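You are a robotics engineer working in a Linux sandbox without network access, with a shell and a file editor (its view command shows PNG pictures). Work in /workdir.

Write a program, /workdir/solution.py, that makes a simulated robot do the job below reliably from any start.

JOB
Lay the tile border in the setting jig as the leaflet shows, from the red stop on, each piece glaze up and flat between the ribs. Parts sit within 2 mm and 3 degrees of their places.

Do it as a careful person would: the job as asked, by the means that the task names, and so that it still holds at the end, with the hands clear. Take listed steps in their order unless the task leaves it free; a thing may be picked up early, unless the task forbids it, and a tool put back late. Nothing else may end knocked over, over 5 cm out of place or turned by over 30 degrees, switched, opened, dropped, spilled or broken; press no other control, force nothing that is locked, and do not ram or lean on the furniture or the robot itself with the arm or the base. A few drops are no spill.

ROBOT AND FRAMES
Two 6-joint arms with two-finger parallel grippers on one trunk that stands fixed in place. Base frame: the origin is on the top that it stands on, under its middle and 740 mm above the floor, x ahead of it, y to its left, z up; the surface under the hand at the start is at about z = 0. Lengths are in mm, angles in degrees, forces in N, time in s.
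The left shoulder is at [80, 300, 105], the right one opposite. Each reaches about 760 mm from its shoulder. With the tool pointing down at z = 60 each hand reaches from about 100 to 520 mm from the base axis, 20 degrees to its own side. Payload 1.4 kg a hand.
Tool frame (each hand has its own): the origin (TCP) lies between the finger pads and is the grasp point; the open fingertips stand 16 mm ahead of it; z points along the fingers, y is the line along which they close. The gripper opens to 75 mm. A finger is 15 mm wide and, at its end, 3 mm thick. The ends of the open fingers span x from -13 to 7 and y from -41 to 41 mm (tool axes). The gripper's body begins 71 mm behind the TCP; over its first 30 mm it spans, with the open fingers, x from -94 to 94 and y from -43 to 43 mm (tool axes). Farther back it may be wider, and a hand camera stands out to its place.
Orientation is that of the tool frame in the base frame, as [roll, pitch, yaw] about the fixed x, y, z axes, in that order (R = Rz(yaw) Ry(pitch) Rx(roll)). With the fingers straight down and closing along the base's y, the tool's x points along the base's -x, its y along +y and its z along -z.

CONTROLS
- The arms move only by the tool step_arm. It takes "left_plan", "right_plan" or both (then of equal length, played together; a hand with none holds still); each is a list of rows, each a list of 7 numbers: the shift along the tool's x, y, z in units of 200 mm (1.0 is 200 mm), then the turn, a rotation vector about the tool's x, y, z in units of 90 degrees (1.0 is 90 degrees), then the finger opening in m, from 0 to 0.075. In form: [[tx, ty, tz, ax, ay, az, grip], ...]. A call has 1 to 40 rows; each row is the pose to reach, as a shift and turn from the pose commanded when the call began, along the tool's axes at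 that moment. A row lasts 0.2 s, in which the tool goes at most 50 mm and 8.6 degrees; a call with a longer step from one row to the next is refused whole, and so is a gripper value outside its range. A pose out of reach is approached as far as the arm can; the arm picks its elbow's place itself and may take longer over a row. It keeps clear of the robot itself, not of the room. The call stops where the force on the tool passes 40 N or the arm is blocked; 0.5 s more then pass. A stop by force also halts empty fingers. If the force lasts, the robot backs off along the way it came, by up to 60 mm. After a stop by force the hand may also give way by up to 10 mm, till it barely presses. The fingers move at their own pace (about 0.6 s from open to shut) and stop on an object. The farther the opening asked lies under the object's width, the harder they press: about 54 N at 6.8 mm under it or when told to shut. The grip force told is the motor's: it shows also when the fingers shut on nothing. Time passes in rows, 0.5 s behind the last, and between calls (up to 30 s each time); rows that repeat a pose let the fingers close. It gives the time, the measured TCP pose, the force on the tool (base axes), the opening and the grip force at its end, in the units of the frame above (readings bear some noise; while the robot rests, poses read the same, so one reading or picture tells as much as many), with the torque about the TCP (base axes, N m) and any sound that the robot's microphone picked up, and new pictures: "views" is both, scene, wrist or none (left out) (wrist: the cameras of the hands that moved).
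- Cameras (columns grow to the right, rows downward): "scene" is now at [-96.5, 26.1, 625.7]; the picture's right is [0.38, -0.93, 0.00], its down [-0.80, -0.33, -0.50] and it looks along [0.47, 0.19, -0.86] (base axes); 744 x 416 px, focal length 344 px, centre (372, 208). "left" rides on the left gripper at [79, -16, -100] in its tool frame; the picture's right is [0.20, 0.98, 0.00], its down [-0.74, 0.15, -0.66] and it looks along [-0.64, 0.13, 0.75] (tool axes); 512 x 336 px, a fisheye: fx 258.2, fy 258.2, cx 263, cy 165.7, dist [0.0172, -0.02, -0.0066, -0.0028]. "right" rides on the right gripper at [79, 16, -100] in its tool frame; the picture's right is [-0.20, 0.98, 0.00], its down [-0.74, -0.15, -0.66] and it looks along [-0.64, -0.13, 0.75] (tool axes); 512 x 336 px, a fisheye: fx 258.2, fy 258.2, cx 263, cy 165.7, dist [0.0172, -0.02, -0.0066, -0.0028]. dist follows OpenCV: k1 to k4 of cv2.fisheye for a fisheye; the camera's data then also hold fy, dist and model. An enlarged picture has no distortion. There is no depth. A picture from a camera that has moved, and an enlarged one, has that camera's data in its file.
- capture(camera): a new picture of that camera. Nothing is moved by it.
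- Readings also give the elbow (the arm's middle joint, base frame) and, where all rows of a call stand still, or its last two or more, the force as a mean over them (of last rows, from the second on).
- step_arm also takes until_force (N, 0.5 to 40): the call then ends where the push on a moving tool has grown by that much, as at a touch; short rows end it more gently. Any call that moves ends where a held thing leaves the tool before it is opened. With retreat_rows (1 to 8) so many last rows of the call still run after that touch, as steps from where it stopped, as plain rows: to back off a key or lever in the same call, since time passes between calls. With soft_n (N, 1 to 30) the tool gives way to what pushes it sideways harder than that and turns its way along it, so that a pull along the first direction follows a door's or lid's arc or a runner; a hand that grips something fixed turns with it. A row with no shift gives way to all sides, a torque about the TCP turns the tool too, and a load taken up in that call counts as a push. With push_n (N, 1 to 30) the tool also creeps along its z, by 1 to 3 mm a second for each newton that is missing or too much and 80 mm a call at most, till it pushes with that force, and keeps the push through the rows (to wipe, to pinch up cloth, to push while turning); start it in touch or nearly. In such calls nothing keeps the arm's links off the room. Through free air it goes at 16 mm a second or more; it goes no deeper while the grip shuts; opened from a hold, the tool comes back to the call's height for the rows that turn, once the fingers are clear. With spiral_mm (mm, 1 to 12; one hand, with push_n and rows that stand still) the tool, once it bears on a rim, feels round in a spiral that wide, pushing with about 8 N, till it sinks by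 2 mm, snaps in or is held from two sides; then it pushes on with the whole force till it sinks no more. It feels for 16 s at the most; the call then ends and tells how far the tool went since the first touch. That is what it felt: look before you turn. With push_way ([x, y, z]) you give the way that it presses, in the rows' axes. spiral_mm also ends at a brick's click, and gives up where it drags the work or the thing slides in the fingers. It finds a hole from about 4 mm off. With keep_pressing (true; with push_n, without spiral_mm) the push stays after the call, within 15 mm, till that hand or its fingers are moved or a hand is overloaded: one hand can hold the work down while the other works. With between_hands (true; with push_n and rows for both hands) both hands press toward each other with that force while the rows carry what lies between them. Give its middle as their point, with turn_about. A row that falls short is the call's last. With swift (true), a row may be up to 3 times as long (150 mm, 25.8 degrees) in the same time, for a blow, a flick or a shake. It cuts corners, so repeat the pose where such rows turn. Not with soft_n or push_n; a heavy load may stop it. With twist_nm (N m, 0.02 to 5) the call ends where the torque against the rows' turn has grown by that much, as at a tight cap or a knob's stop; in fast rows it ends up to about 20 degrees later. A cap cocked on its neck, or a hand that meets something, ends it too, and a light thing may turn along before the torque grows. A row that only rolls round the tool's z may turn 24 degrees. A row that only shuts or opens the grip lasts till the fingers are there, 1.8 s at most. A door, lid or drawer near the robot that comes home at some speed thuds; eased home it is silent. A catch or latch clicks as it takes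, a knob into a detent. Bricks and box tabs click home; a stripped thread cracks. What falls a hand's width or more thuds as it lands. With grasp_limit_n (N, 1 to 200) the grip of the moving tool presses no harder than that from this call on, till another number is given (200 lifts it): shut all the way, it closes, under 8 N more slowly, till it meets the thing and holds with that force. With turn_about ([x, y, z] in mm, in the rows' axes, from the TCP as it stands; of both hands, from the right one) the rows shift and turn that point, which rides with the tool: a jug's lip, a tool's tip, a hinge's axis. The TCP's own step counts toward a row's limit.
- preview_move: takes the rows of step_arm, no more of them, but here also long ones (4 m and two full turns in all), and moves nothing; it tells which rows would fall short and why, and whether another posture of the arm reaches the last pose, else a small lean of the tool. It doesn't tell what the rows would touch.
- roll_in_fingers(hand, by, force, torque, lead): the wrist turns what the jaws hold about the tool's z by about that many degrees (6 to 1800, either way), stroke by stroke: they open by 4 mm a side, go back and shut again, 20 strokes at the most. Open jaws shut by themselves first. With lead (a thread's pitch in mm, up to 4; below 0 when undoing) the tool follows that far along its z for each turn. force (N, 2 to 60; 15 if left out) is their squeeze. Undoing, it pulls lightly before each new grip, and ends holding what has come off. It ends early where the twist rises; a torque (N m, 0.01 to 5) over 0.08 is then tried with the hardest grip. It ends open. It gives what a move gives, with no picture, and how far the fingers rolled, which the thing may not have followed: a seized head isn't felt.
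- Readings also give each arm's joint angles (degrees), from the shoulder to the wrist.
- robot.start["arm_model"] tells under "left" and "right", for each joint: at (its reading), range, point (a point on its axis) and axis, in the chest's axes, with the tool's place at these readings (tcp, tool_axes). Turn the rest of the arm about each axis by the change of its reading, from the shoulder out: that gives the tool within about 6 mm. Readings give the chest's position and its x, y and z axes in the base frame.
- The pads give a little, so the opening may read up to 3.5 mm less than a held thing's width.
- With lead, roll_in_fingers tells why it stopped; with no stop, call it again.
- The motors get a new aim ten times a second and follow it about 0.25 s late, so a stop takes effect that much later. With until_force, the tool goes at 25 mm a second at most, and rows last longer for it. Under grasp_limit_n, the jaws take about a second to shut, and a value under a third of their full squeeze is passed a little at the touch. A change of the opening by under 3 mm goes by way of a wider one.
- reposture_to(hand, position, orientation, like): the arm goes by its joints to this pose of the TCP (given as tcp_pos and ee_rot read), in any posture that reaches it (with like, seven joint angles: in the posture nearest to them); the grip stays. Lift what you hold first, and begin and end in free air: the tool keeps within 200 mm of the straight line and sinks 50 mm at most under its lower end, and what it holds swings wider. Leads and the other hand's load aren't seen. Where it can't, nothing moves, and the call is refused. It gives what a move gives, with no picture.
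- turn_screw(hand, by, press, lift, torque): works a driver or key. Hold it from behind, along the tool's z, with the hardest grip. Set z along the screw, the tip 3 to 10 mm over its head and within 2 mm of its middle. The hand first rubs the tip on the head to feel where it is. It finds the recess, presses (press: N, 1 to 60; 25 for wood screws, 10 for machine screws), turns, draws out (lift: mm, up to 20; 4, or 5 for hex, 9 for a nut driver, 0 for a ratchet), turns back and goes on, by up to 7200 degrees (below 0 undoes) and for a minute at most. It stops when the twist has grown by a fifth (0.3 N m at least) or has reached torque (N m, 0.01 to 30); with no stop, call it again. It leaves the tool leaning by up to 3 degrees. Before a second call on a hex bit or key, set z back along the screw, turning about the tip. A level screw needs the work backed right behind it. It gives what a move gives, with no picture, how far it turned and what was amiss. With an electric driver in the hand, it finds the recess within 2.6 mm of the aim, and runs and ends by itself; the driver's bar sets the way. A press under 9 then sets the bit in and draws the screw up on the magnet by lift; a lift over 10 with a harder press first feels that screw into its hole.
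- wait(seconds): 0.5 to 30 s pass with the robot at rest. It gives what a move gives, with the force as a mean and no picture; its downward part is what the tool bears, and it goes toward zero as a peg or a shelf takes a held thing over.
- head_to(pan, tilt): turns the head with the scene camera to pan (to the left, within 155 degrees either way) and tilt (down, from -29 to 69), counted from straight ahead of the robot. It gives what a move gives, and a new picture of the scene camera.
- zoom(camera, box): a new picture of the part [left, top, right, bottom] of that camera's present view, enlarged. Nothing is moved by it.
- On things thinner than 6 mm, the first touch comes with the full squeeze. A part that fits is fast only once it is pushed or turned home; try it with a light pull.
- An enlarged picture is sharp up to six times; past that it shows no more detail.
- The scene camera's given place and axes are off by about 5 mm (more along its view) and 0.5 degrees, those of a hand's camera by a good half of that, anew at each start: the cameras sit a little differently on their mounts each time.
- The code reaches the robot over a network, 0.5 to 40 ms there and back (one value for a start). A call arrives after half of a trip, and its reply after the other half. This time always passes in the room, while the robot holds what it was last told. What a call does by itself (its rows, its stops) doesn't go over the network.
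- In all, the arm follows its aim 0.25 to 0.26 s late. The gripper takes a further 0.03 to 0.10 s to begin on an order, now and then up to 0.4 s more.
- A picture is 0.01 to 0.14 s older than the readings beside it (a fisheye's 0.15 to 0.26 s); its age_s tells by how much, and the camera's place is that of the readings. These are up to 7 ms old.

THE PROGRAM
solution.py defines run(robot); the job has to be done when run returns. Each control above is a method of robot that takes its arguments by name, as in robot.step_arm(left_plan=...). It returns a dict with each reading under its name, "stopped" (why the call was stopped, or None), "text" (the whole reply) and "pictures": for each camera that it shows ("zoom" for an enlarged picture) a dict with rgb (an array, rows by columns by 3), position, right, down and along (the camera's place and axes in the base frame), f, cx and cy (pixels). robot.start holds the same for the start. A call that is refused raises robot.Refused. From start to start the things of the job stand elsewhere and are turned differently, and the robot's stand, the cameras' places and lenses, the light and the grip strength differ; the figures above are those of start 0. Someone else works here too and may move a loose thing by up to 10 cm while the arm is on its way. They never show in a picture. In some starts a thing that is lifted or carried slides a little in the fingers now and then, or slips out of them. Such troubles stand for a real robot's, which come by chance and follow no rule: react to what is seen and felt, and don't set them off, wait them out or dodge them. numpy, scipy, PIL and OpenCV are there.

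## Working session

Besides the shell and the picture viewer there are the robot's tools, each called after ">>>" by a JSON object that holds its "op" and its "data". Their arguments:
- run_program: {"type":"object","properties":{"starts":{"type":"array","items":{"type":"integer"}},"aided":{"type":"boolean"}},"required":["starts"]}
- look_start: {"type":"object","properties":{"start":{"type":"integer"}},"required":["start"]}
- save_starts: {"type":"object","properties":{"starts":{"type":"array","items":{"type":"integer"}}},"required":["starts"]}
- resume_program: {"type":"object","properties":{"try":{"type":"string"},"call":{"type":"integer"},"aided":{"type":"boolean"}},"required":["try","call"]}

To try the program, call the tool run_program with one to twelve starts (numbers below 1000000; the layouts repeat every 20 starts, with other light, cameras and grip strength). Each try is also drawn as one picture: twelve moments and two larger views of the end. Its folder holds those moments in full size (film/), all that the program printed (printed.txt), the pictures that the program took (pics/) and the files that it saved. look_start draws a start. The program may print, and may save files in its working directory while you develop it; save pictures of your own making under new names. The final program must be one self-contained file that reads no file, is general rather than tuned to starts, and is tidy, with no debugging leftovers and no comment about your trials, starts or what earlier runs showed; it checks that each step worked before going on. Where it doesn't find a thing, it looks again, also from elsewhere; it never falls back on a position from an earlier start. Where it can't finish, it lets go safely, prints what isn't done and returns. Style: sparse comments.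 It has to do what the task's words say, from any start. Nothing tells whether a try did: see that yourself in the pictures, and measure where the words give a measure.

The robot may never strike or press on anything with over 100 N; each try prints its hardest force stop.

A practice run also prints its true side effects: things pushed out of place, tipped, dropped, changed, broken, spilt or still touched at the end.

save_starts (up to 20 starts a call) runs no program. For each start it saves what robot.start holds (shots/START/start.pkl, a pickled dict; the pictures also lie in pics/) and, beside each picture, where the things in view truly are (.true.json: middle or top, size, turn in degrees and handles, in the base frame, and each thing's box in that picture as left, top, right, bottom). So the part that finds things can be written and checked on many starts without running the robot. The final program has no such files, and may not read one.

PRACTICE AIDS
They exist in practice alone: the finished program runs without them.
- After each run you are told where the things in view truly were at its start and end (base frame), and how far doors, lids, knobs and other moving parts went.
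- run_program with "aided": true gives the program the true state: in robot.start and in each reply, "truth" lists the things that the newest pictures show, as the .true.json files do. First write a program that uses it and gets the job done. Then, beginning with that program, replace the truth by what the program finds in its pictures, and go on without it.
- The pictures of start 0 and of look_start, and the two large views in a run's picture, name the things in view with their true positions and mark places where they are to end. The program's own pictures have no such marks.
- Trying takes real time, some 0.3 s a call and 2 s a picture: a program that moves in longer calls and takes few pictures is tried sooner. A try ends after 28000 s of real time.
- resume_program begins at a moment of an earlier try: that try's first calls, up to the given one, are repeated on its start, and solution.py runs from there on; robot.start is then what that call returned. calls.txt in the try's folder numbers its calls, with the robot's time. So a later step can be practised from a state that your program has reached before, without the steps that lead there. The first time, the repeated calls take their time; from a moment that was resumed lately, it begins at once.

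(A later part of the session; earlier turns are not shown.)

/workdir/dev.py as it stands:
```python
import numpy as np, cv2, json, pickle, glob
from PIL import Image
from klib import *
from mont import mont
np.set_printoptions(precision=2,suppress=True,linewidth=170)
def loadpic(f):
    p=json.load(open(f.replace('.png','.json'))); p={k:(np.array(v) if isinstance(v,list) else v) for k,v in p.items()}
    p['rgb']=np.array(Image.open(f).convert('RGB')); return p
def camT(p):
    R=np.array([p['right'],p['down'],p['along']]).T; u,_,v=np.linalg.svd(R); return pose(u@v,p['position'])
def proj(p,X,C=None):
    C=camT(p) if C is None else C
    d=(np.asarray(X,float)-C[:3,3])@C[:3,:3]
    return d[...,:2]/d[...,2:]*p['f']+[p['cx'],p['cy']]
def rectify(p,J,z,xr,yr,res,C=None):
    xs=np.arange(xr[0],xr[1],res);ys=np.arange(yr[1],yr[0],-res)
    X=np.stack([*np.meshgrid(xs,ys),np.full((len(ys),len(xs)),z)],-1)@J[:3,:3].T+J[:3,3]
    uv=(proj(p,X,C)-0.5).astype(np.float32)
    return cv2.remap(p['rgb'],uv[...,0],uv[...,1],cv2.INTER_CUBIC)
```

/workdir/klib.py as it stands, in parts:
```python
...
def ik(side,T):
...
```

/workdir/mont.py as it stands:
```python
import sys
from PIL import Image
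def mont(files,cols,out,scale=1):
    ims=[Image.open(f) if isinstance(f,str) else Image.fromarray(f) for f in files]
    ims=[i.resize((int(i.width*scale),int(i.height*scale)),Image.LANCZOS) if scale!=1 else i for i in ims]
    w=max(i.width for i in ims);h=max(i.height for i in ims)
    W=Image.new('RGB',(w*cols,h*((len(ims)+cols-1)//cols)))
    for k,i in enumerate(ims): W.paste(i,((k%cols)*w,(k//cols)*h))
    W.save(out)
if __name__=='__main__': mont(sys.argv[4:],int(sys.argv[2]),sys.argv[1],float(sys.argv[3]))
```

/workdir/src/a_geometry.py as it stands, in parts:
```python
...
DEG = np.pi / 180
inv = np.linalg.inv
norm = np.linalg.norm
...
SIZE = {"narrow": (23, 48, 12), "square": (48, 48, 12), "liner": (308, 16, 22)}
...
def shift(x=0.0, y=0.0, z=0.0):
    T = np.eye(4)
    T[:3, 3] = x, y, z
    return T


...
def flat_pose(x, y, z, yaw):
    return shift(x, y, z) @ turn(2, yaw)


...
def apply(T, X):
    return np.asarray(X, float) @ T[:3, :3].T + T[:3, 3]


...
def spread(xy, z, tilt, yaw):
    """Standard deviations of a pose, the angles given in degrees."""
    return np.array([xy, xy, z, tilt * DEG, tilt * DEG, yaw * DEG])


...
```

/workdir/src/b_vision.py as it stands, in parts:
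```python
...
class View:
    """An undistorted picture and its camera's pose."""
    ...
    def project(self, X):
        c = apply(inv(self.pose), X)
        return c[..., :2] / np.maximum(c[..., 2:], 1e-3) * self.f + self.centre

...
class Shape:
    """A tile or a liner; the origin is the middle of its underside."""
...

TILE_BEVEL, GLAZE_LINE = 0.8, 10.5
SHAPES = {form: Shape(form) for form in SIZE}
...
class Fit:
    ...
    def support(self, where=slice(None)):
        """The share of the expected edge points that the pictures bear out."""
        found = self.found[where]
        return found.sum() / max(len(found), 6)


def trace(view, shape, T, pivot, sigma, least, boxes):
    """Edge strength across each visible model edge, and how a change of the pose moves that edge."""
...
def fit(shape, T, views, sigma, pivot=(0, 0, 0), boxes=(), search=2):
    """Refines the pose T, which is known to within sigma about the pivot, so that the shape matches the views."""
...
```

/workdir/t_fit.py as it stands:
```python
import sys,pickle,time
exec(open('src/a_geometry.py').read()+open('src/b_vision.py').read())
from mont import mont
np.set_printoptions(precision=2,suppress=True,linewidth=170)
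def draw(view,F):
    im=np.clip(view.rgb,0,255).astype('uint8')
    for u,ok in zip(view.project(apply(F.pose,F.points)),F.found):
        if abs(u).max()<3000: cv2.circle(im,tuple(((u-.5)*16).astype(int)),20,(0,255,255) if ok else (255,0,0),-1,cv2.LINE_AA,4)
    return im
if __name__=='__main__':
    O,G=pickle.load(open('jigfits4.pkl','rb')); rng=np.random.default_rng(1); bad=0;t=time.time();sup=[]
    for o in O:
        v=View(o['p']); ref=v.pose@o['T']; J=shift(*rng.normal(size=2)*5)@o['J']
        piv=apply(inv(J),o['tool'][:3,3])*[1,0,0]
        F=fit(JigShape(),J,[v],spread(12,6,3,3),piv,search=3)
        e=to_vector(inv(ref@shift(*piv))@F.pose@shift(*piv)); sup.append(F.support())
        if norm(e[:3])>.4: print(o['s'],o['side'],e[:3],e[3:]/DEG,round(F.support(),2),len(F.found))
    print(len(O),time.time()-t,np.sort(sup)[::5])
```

View /workdir/v/a.png

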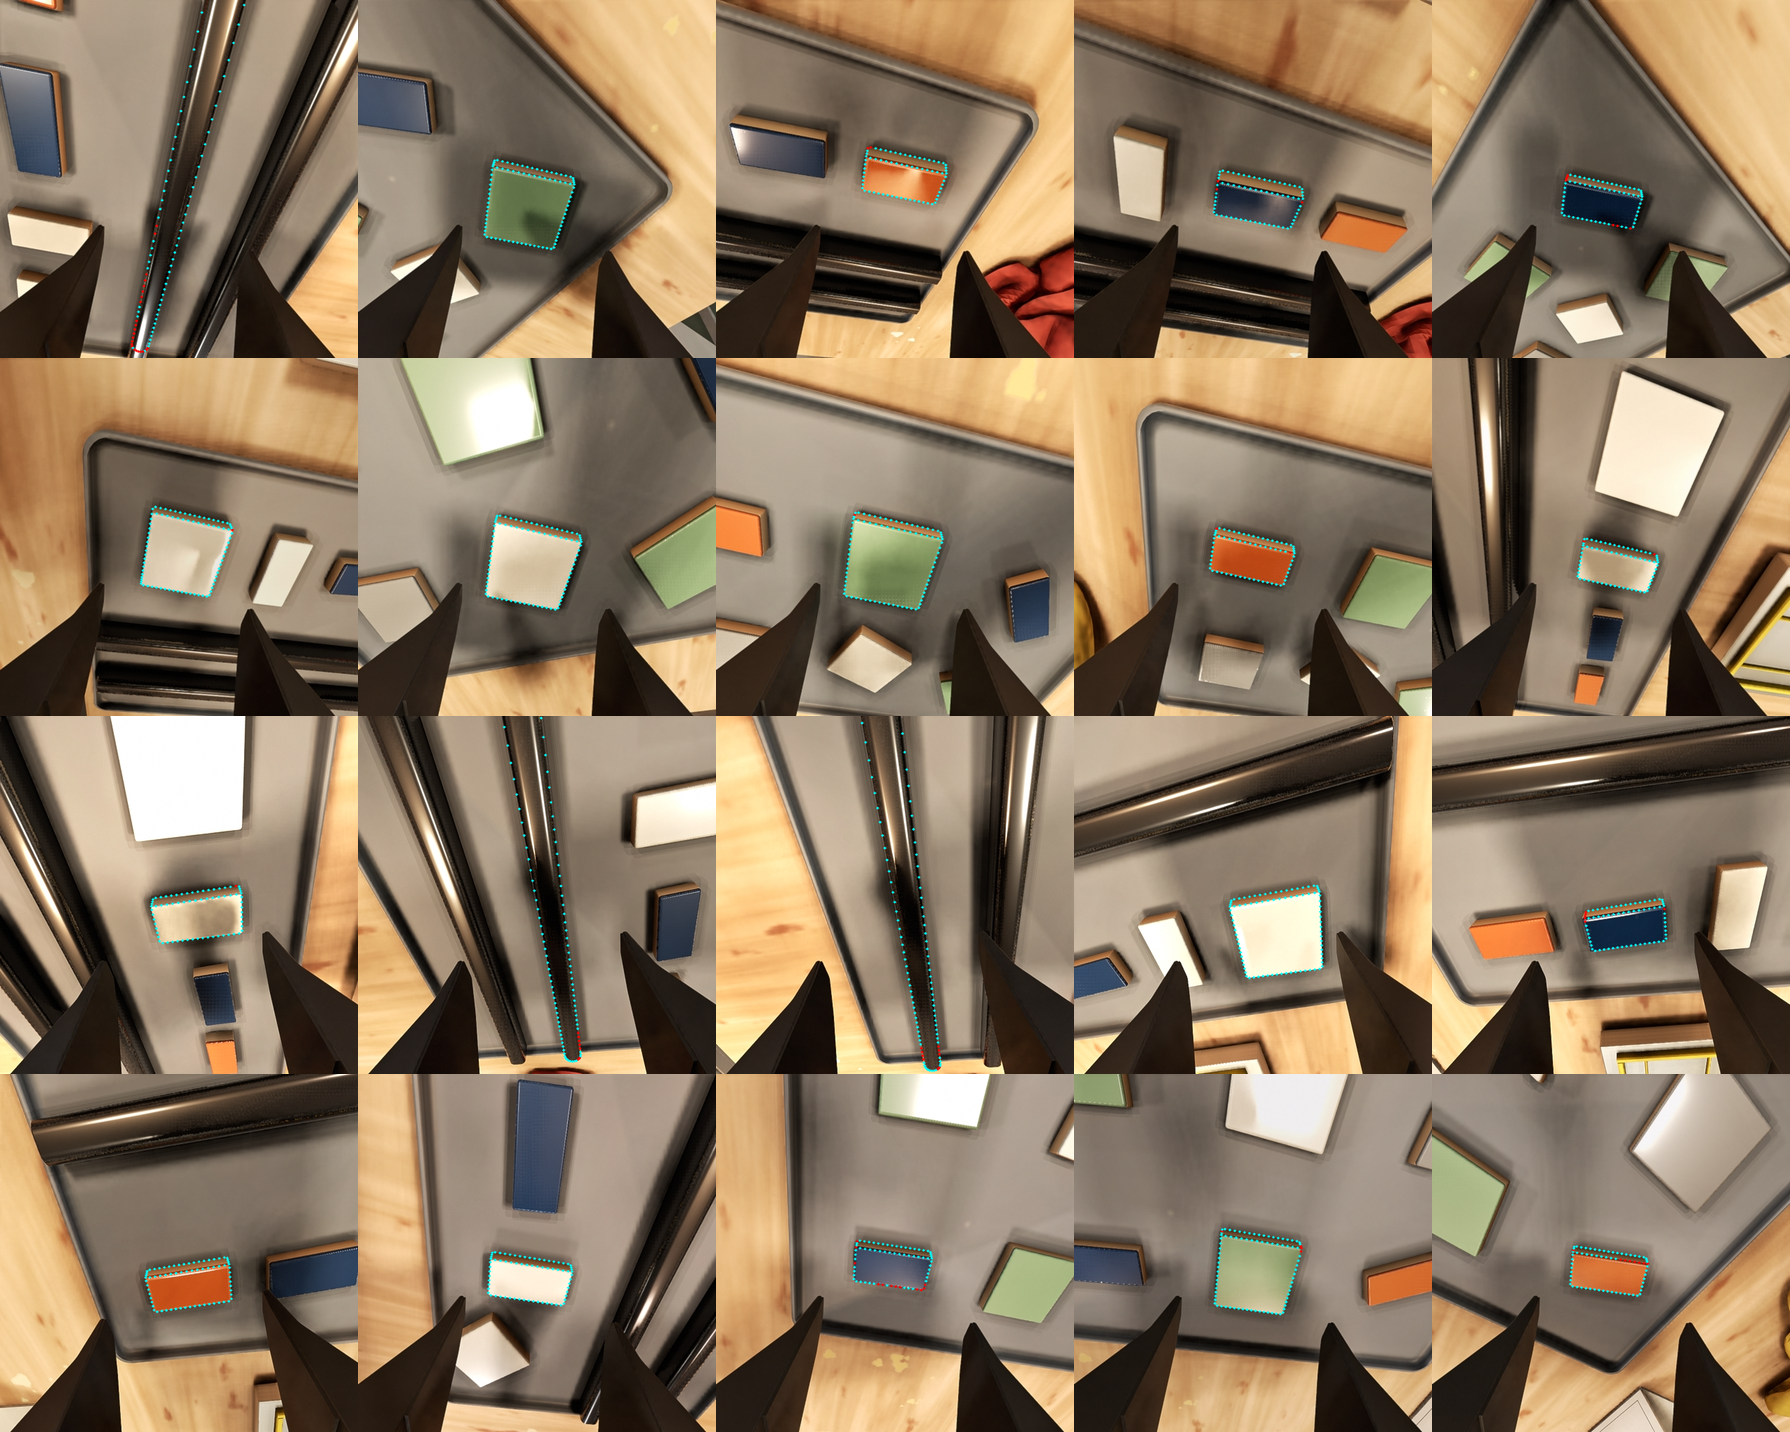

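```bash
cd /workdir; cat exp5.py; ls runs/008_start0/pics runs/009_start0/pics | head -60; cat > /tmp/c.py <<'EOF'
exec(open('t_fit.py').read().split("if __name__")[0])
R=pickle.load(open('pieces.pkl','rb'));ims=[]
for k in (1,3,5,8,13,15):
    s,n,form,rgb,f,c,C,T,P=R[k]
    v=View(dict(rgb=rgb,f=f,cx=c[0],cy=c[1]),C); u=v.project(apply(P,[0,0,8])).astype(int)
    ims.append(cv2.resize(rgb[u[1]-75:u[1]+75,u[0]-75:u[0]+75],None,fx=4,fy=4,interpolation=cv2.INTER_CUBIC))
mont(ims,3,'v/a.png')
EOF
python /tmp/c.py
```

```text
def szoom(robot,p,X,f):
    d=np.array(X)-p['position'];u=p['cx']+p['f']*d@p['right']/(d@p['along']);v=p['cy']+p['f']*d@p['down']/(d@p['along'])
    k=p['f']/f; z=robot.zoom(camera='scene',box=[float(x) for x in (u-372*k,v-208*k,u+372*k,v+208*k)]); return z['pictures']['zoom']
def run(robot):
    setcam(robot)
    b=Arm(robot,'right'); b.repost(pose(DOWN,(400,-297,120)))
    a=Arm(robot,'left'); a.repost(pose(DOWN,(390,297,120)))
    swing(a,pose(rz(-.3)@DOWN,(150,110,110)))
    swing(b,pose(rz(1.2)@ry(-.9)@DOWN,(110,-60,90)))
    look(b,(150,75,110),.2)
    swing(b,pose(DOWN,(300,-250,120)))
    swing(b,pose(ry(-.3)@DOWN,(80,-140,55))); look(b,(115,-131,15),.15)
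    swing(b,pose(ry(-.1)@DOWN,(90,-150,50))); look(b,(115,-131,15),.15)
    swing(b,pose(DOWN,(300,-250,120)))
    swing(b,pose(rz(1.57)@ry(-.4)@DOWN,(125,-230,60))); look(b,(125,-185,15),.15)
    swing(b,pose(rz(1.57)@ry(-.4)@DOWN,(171,-90,65))); look(b,(171,-54,10),.25)
    swing(b,pose(DOWN,(300,-300,120)))
    p=robot.head_to(pan=-35,tilt=65)['pictures']['scene']
    szoom(robot,p,(115,-158,15),2100)
runs/008_start0/pics:
000_left.json
000_left.png
000_right.json
000_right.png
000_scene.json
000_scene.png
007_scene.json
007_scene.png
008_zoom.json
008_zoom.png
013_zoom.json
013_zoom.png
015_zoom.json
015_zoom.png
022_zoom.json
022_zoom.png

runs/009_start0/pics:
000_left.json
000_left.png
000_right.json
000_right.png
000_scene.json
000_scene.png
011_zoom.json
011_zoom.png
018_zoom.json
018_zoom.png
020_zoom.json
020_zoom.png
027_zoom.json
027_zoom.png
030_zoom.json
030_zoom.png
034_scene.json
034_scene.png
035_zoom.json
035_zoom.png
```

View /workdir/v/a.png

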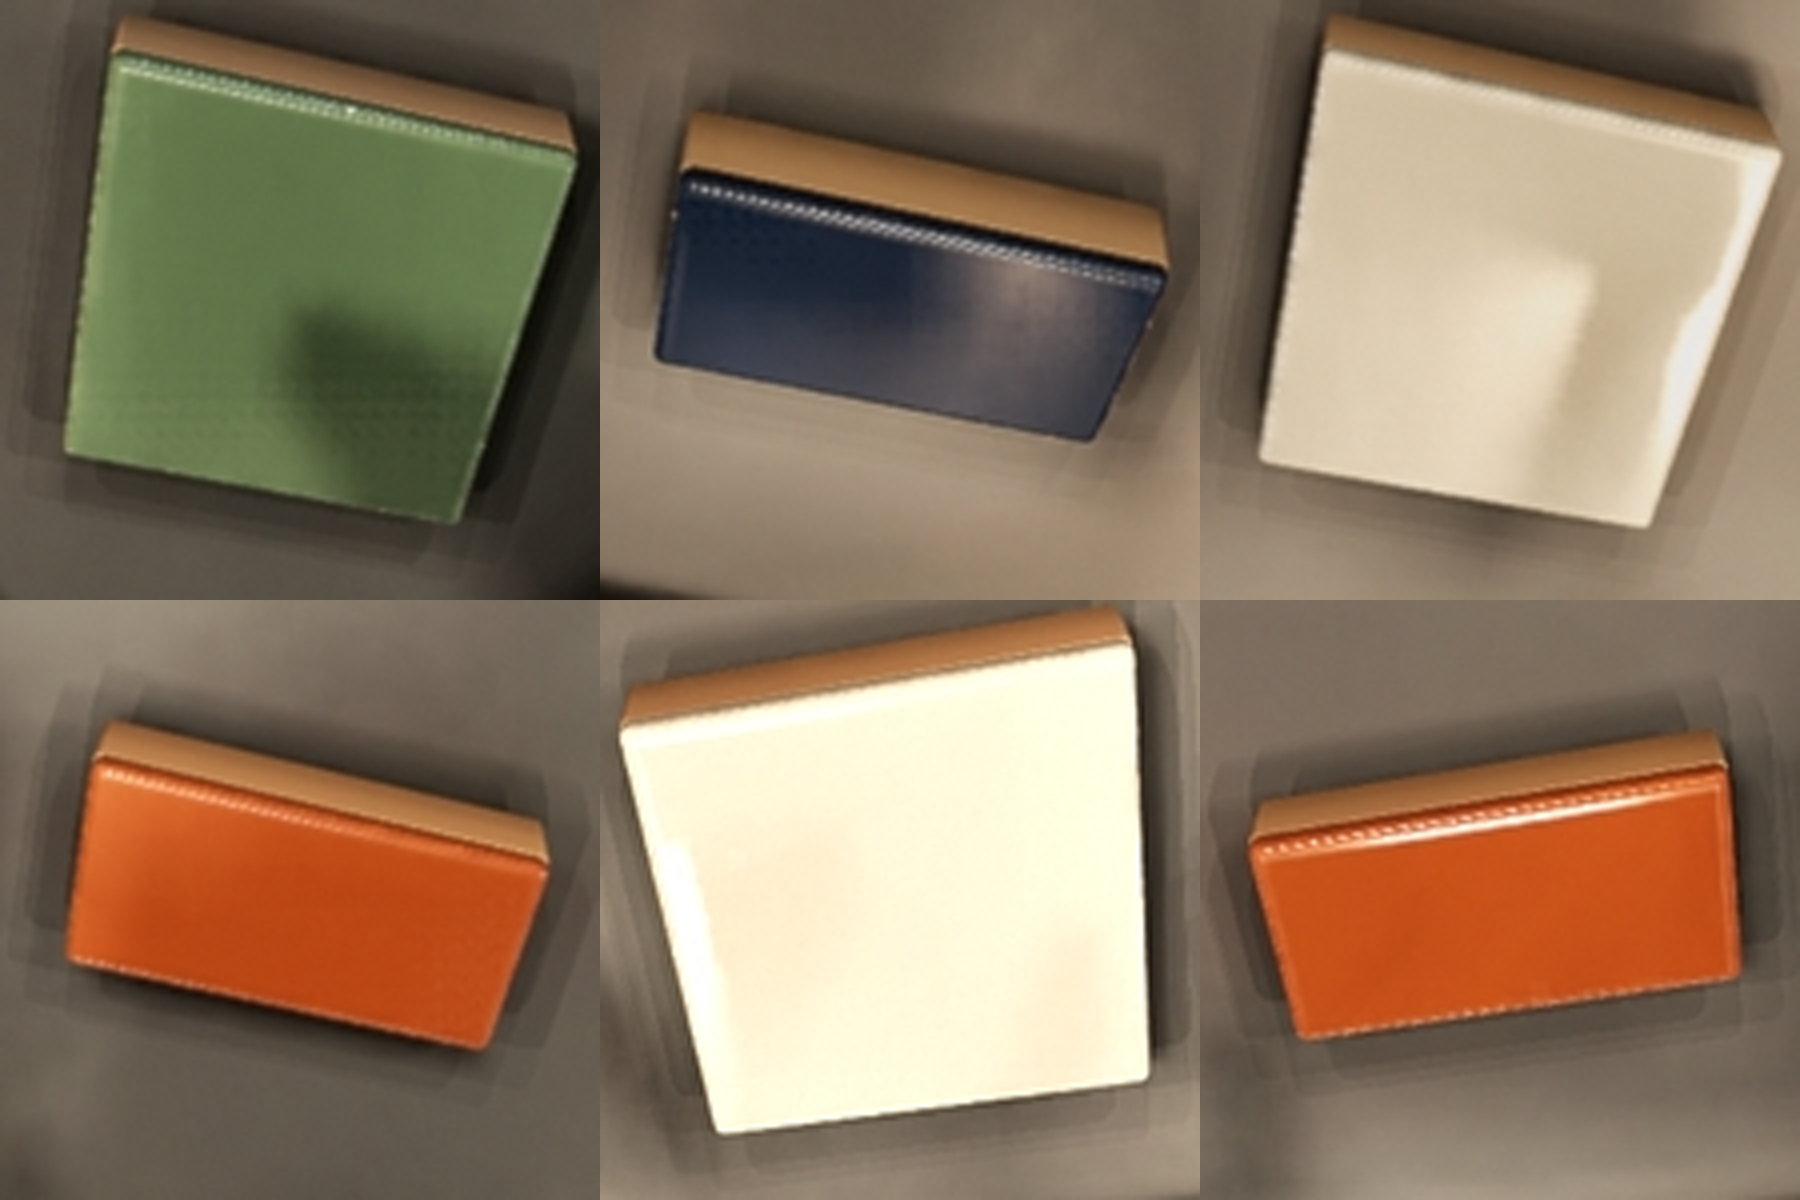

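```bash
cd /workdir; cat > /tmp/c.py <<'EOF'
exec(open('t_fit.py').read().split("if __name__")[0])
from dev import loadpic
R=pickle.load(open('pieces.pkl','rb'))
import itertools
res={}
for bev,gl in itertools.product((0.4,0.8,1.2),(9.5,10,10.5,11)):
    TILE_BEVEL,GLAZE_LINE=bev,gl; sh={f:Shape(f) for f in SIZE}; sc=[]
    for s,n,form,rgb,f,c,C,T,P in R[::2]:
        if form=='liner' or norm(P[:3,3]-T[:3,3])>30: continue
        v=View(dict(rgb=rgb,f=f,cx=c[0],cy=c[1]),C)
        F=fit(sh[form],P,[v],spread(3,3,2,2),(0,0,12),search=0)
        _,J,st,_=trace(v,sh[form],F.pose,shift(),0,4,())
        sc.append([st[:,8].mean(),F.support()])
    print(bev,gl,np.mean(sc,0)*100)
p=loadpic('runs/009_start0/pics/030_zoom.png'); v=View(p); print(p['f'])
TILE_BEVEL,GLAZE_LINE=.8,10
F=fit(Shape('square'),flat_pose(171,-54,4,-94*DEG),[v],spread(10,5,3,3),(0,0,12),search=4)
mont([p['rgb'],draw(v,F)],2,'v/a.png',1.7)
EOF
python /tmp/c.py
```

```text
0.4 9.5 [77.48 95.03]
0.4 10 [76.94 95.42]
0.4 10.5 [77.03 95.92]
0.4 11 [76.33 95.16]
0.8 9.5 [77.78 95.27]
0.8 10 [77.53 96.4 ]
0.8 10.5 [77.29 96.14]
0.8 11 [76.68 95.41]
1.2 9.5 [77.7  95.84]
1.2 10 [77.52 96.08]
1.2 10.5 [77.29 95.57]
1.2 11 [76.78 95.5 ]
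506.9
```

View /workdir/v/a.png

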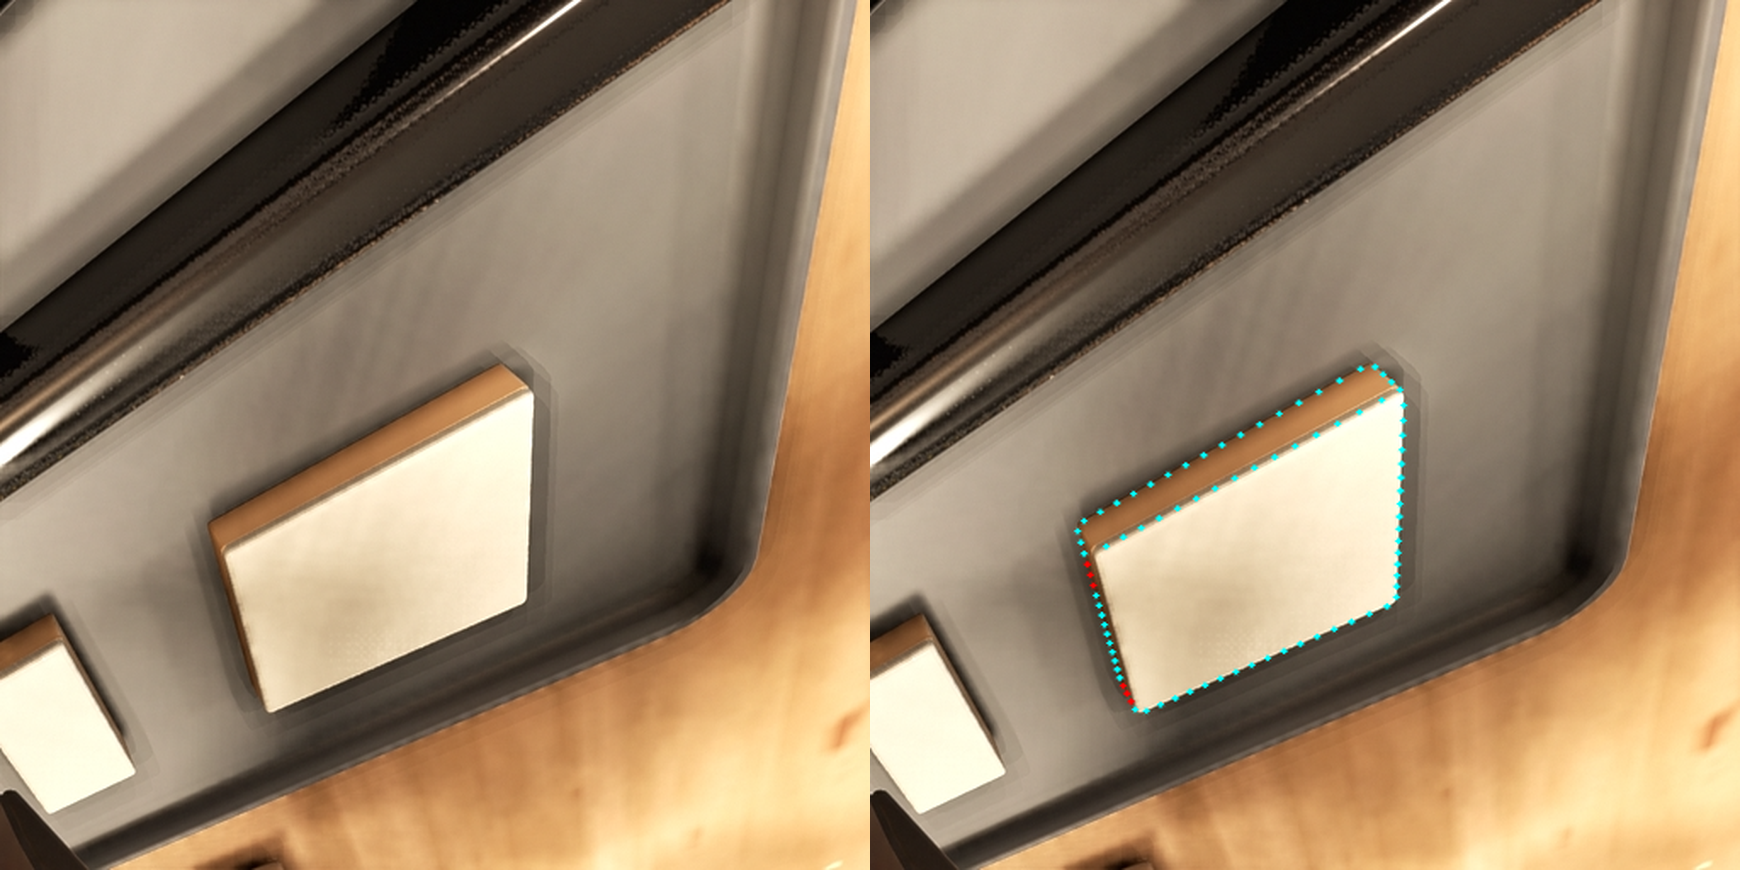

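```bash
cd /workdir; sed -i 's/^TILE_BEVEL, GLAZE_LINE = 0.8, 10.5/TILE_BEVEL, GLAZE_LINE = 0.9, 9.8/' src/b_vision.py; cat > /tmp/c.py <<'EOF'
exec(open('t_fit.py').read().split("if __name__")[0])
ims=[];D=[]
for s in (0,1,10,13,6):
    L=pickle.load(open(f'runs/007_start{s}/exp.pkl','rb'))
    for side in ('left','right'):
        E=[e for e in L if e['tag'] in('jig','piece') and e['side']==side and 'zoom' in e['r'].get('pictures',{})][:5]
        P=[e['r']['pictures']['zoom'] for e in E]
        comp=np.max([p['rgb'] for p in P],0)
        v=View(dict(P[0],rgb=comp)); v.pose=inv(E[0]['T'])@v.pose; D.append((s,side,v.rgb,v.f,v.centre,v.pose))
        if s==0: print({k:x for k,x in P[0].items() if k!='rgb'}, E[0]['r'][side+'_opening'])
        if s in (0,10):
            im=comp.copy()
            for sg in (-1,1):
                u=v.project([3.5,sg*38.9,15.7]); cv2.circle(im,tuple(u.astype(int)),2,(255,0,0),-1)
            ims.append(im[250:])
pickle.dump(D,open('fingers.pkl','wb'))
mont(ims,2,'v/a.png',1.8)
EOF
python /tmp/c.py
```

```text
{'position': array([305. , 217.9, 189.8]), 'right': array([ 0.74, -0.68,  0.05]), 'down': array([-0.45, -0.44,  0.78]), 'along': array([-0.51, -0.59, -0.63]), 'f': 398.2, 'cx': 255.8, 'cy': 392.5, 'age_s': 0.204} 75.0
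{'position': array([203.7, 160.7, 174.5]), 'right': array([0.44, 0.89, 0.1 ]), 'down': array([ 0.55, -0.36,  0.75]), 'along': array([ 0.71, -0.28, -0.65]), 'f': 398.2, 'cx': 255.8, 'cy': 392.5, 'age_s': 0.201} 75.0
```

View /workdir/v/a.png

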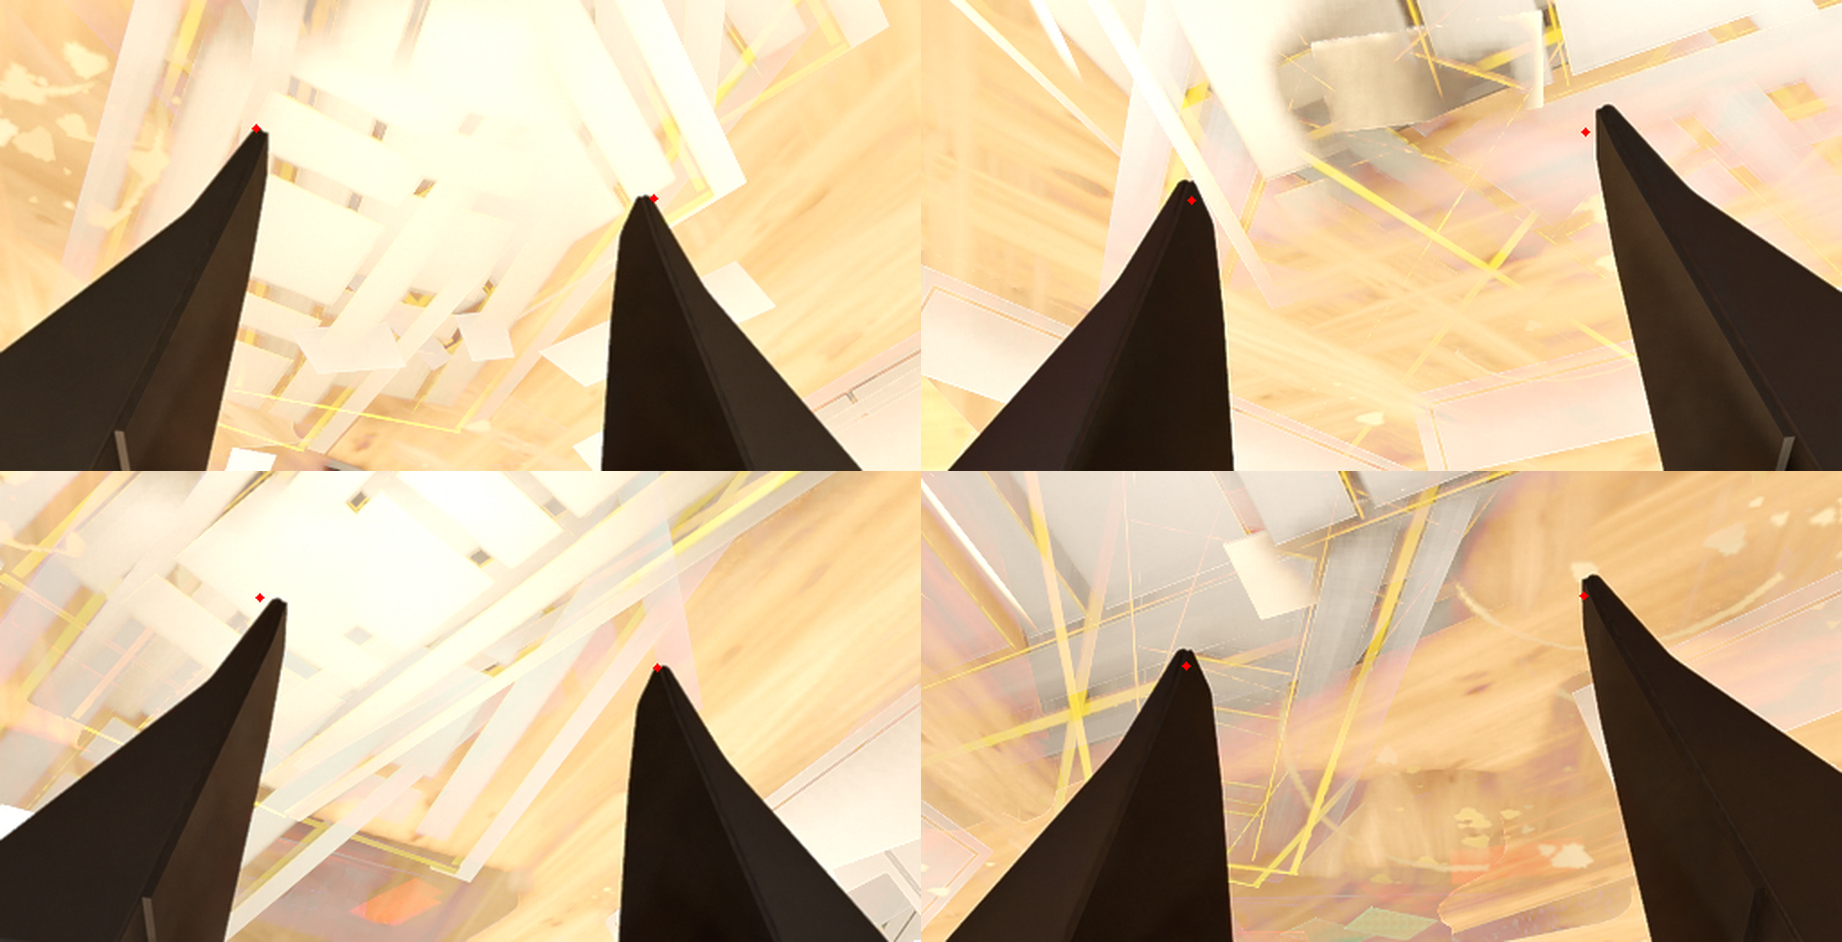

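```bash
cd /workdir; cat > /tmp/c.py <<'EOF'
from dev import *
for s in (0,1,10,13,6):
    L=pickle.load(open(f'runs/007_start{s}/exp.pkl','rb'))
    for side in ('left','right'):
        E=[e for e in L if e.get('side')==side and 'zoom' not in e['r'].get('pictures',{})]
        Q=np.array([ik(side,e['cmd']) for e in E]); R=np.array([ik(side,e['T']) for e in E])
        d=np.degrees(np.diff(Q,axis=0)); err=np.degrees(Q-R)[1:]
        out=[]
        for j in range(6):
            m=abs(d[:,j])>2
            A=np.c_[np.sign(d[m,j]),np.ones(m.sum())]; c=np.linalg.lstsq(A,err[m,j],rcond=None)[0]
            out.append('%5.2f %5.2f (%.2f)'%(c[0],c[1],np.std(err[m,j]-A@c)))
        print(s,side,len(E),' | '.join(out))
p=E[0]['r']; print(p['text'][:900])
e=[e for e in L if 'zoom' in e['r'].get('pictures',{})][3]; np.set_printoptions(precision=6); print({k:x for k,x in e['r']['pictures']['zoom'].items() if k!='rgb'}, e['r']['left_ee_rot'], e['r']['left_tcp_pos'])
EOF
python /tmp/c.py
```

```text
0 left 37  0.10 -0.01 (0.16) |  0.20  0.02 (0.21) |  0.11 -0.11 (0.34) |  0.05  0.05 (0.22) |  0.15  0.01 (0.12) |  0.13  0.03 (0.17)
0 right 17  0.13  0.02 (0.11) |  0.31  0.12 (0.27) |  0.25 -0.30 (0.45) |  0.22  0.23 (0.21) |  0.17 -0.01 (0.10) |  0.16  0.03 (0.11)
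1 left 32  0.12 -0.00 (0.11) |  0.29 -0.05 (0.13) |  0.19  0.00 (0.18) |  0.09 -0.05 (0.19) |  0.18  0.02 (0.11) |  0.13  0.04 (0.12)
1 right 19  0.07 -0.02 (0.08) |  0.28  0.05 (0.20) |  0.08  0.02 (0.39) |  0.11  0.05 (0.23) |  0.25  0.03 (0.07) |  0.21  0.04 (0.11)
10 left 31  0.09  0.02 (0.13) |  0.30 -0.00 (0.27) |  0.27  0.03 (0.49) |  0.10 -0.04 (0.30) |  0.24 -0.06 (0.14) |  0.14 -0.07 (0.13)
10 right 16  0.05 -0.03 (0.10) |  0.16 -0.11 (0.30) | -0.21  0.14 (0.54) | -0.09  0.08 (0.36) |  0.01 -0.03 (0.12) |  0.21 -0.03 (0.13)
13 left 33  0.12 -0.04 (0.13) |  0.17 -0.02 (0.16) |  0.07  0.02 (0.22) |  0.06  0.01 (0.20) |  0.24 -0.04 (0.16) |  0.16 -0.01 (0.16)
13 right 16  0.15 -0.06 (0.11) |  0.30 -0.11 (0.20) |  0.13  0.05 (0.36) |  0.22  0.11 (0.18) |  0.18 -0.04 (0.03) |  0.21  0.03 (0.16)
6 left 13  0.06  0.07 (0.25) |  0.48 -0.08 (0.22) |  0.26  0.04 (0.30) |  0.13  0.02 (0.24) |  0.00  0.00 (nan) |  0.11 -0.07 (0.20)
6 right 33  0.14  0.01 (0.12) |  0.30 -0.03 (0.33) |  0.17  0.01 (0.56) |  0.14 -0.00 (0.36) |  0.26 -0.03 (0.13) |  0.21 -0.07 (0.18)
t: 5.5
left_tcp_pos: [127.9, 561.4, 129.6]
left_ee_rot: [-179.9, -0.3, -105.0]
left_ft_force: [-1.0, 0.1, 0.3]
left_torque: [-0.01, 0.03, -0.01]
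left_opening: 74.9
left_finger_force: 0.0
left_joint angles: [-75.4, 9.4, 0.0, 93.4, 77.5, 89.9, -0.4]
left_elbow: [76.3, 358.4, 366.9]
right_tcp_pos: [186.6, -628.0, 121.2]
right_ee_rot: [-179.9, -0.2, 179.8]
right_ft_force: [-1.9, 3.7, -1.9]
right_torque: [-0.04, 0.04, -0.01]
right_opening: 75.1
right_finger_force: 0.0
right_joint angles: [-62.4, 21.8, 0.0, 79.4, 78.8, 90.2, -62.2]
right_elbow: [115.1, -406.5, 349.9]
chest position: [-0.1, -0.0, 105.1]
chest axes: [[1.0, 0.0, 0.0], [0.0, 1.0, 0.0], [0.0, 0.0, 1.0]]
head pan, tilt: [-11.7, 50.9]
{'position': array([435.8, 204.9, 177.8]), 'right': array([ 0.9953,  0.0967, -0.0079]), 'down': array([ 0.0787, -0.7557,  0.6501]), 'along': array([ 0.0569, -0.6476, -0.7598]), 'f': 398.2, 'cx': 255.8, 'cy': 392.5, 'age_s': 0.223} [-179.6, -0.3, 83.8] [443.3, 125.0, 77.8]
numpy/_core/_methods.py:222: RuntimeWarning: Degrees of freedom <= 0 for slice
  ret = _var(a, axis=axis, dtype=dtype, out=out, ddof=ddof,
numpy/_core/_methods.py:180: RuntimeWarning: invalid value encountered in divide
  arrmean = um.true_divide(arrmean, div, out=arrmean,
numpy/_core/_methods.py:214: RuntimeWarning: invalid value encountered in scalar divide
  ret = ret.dtype.type(ret / rcount)
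```

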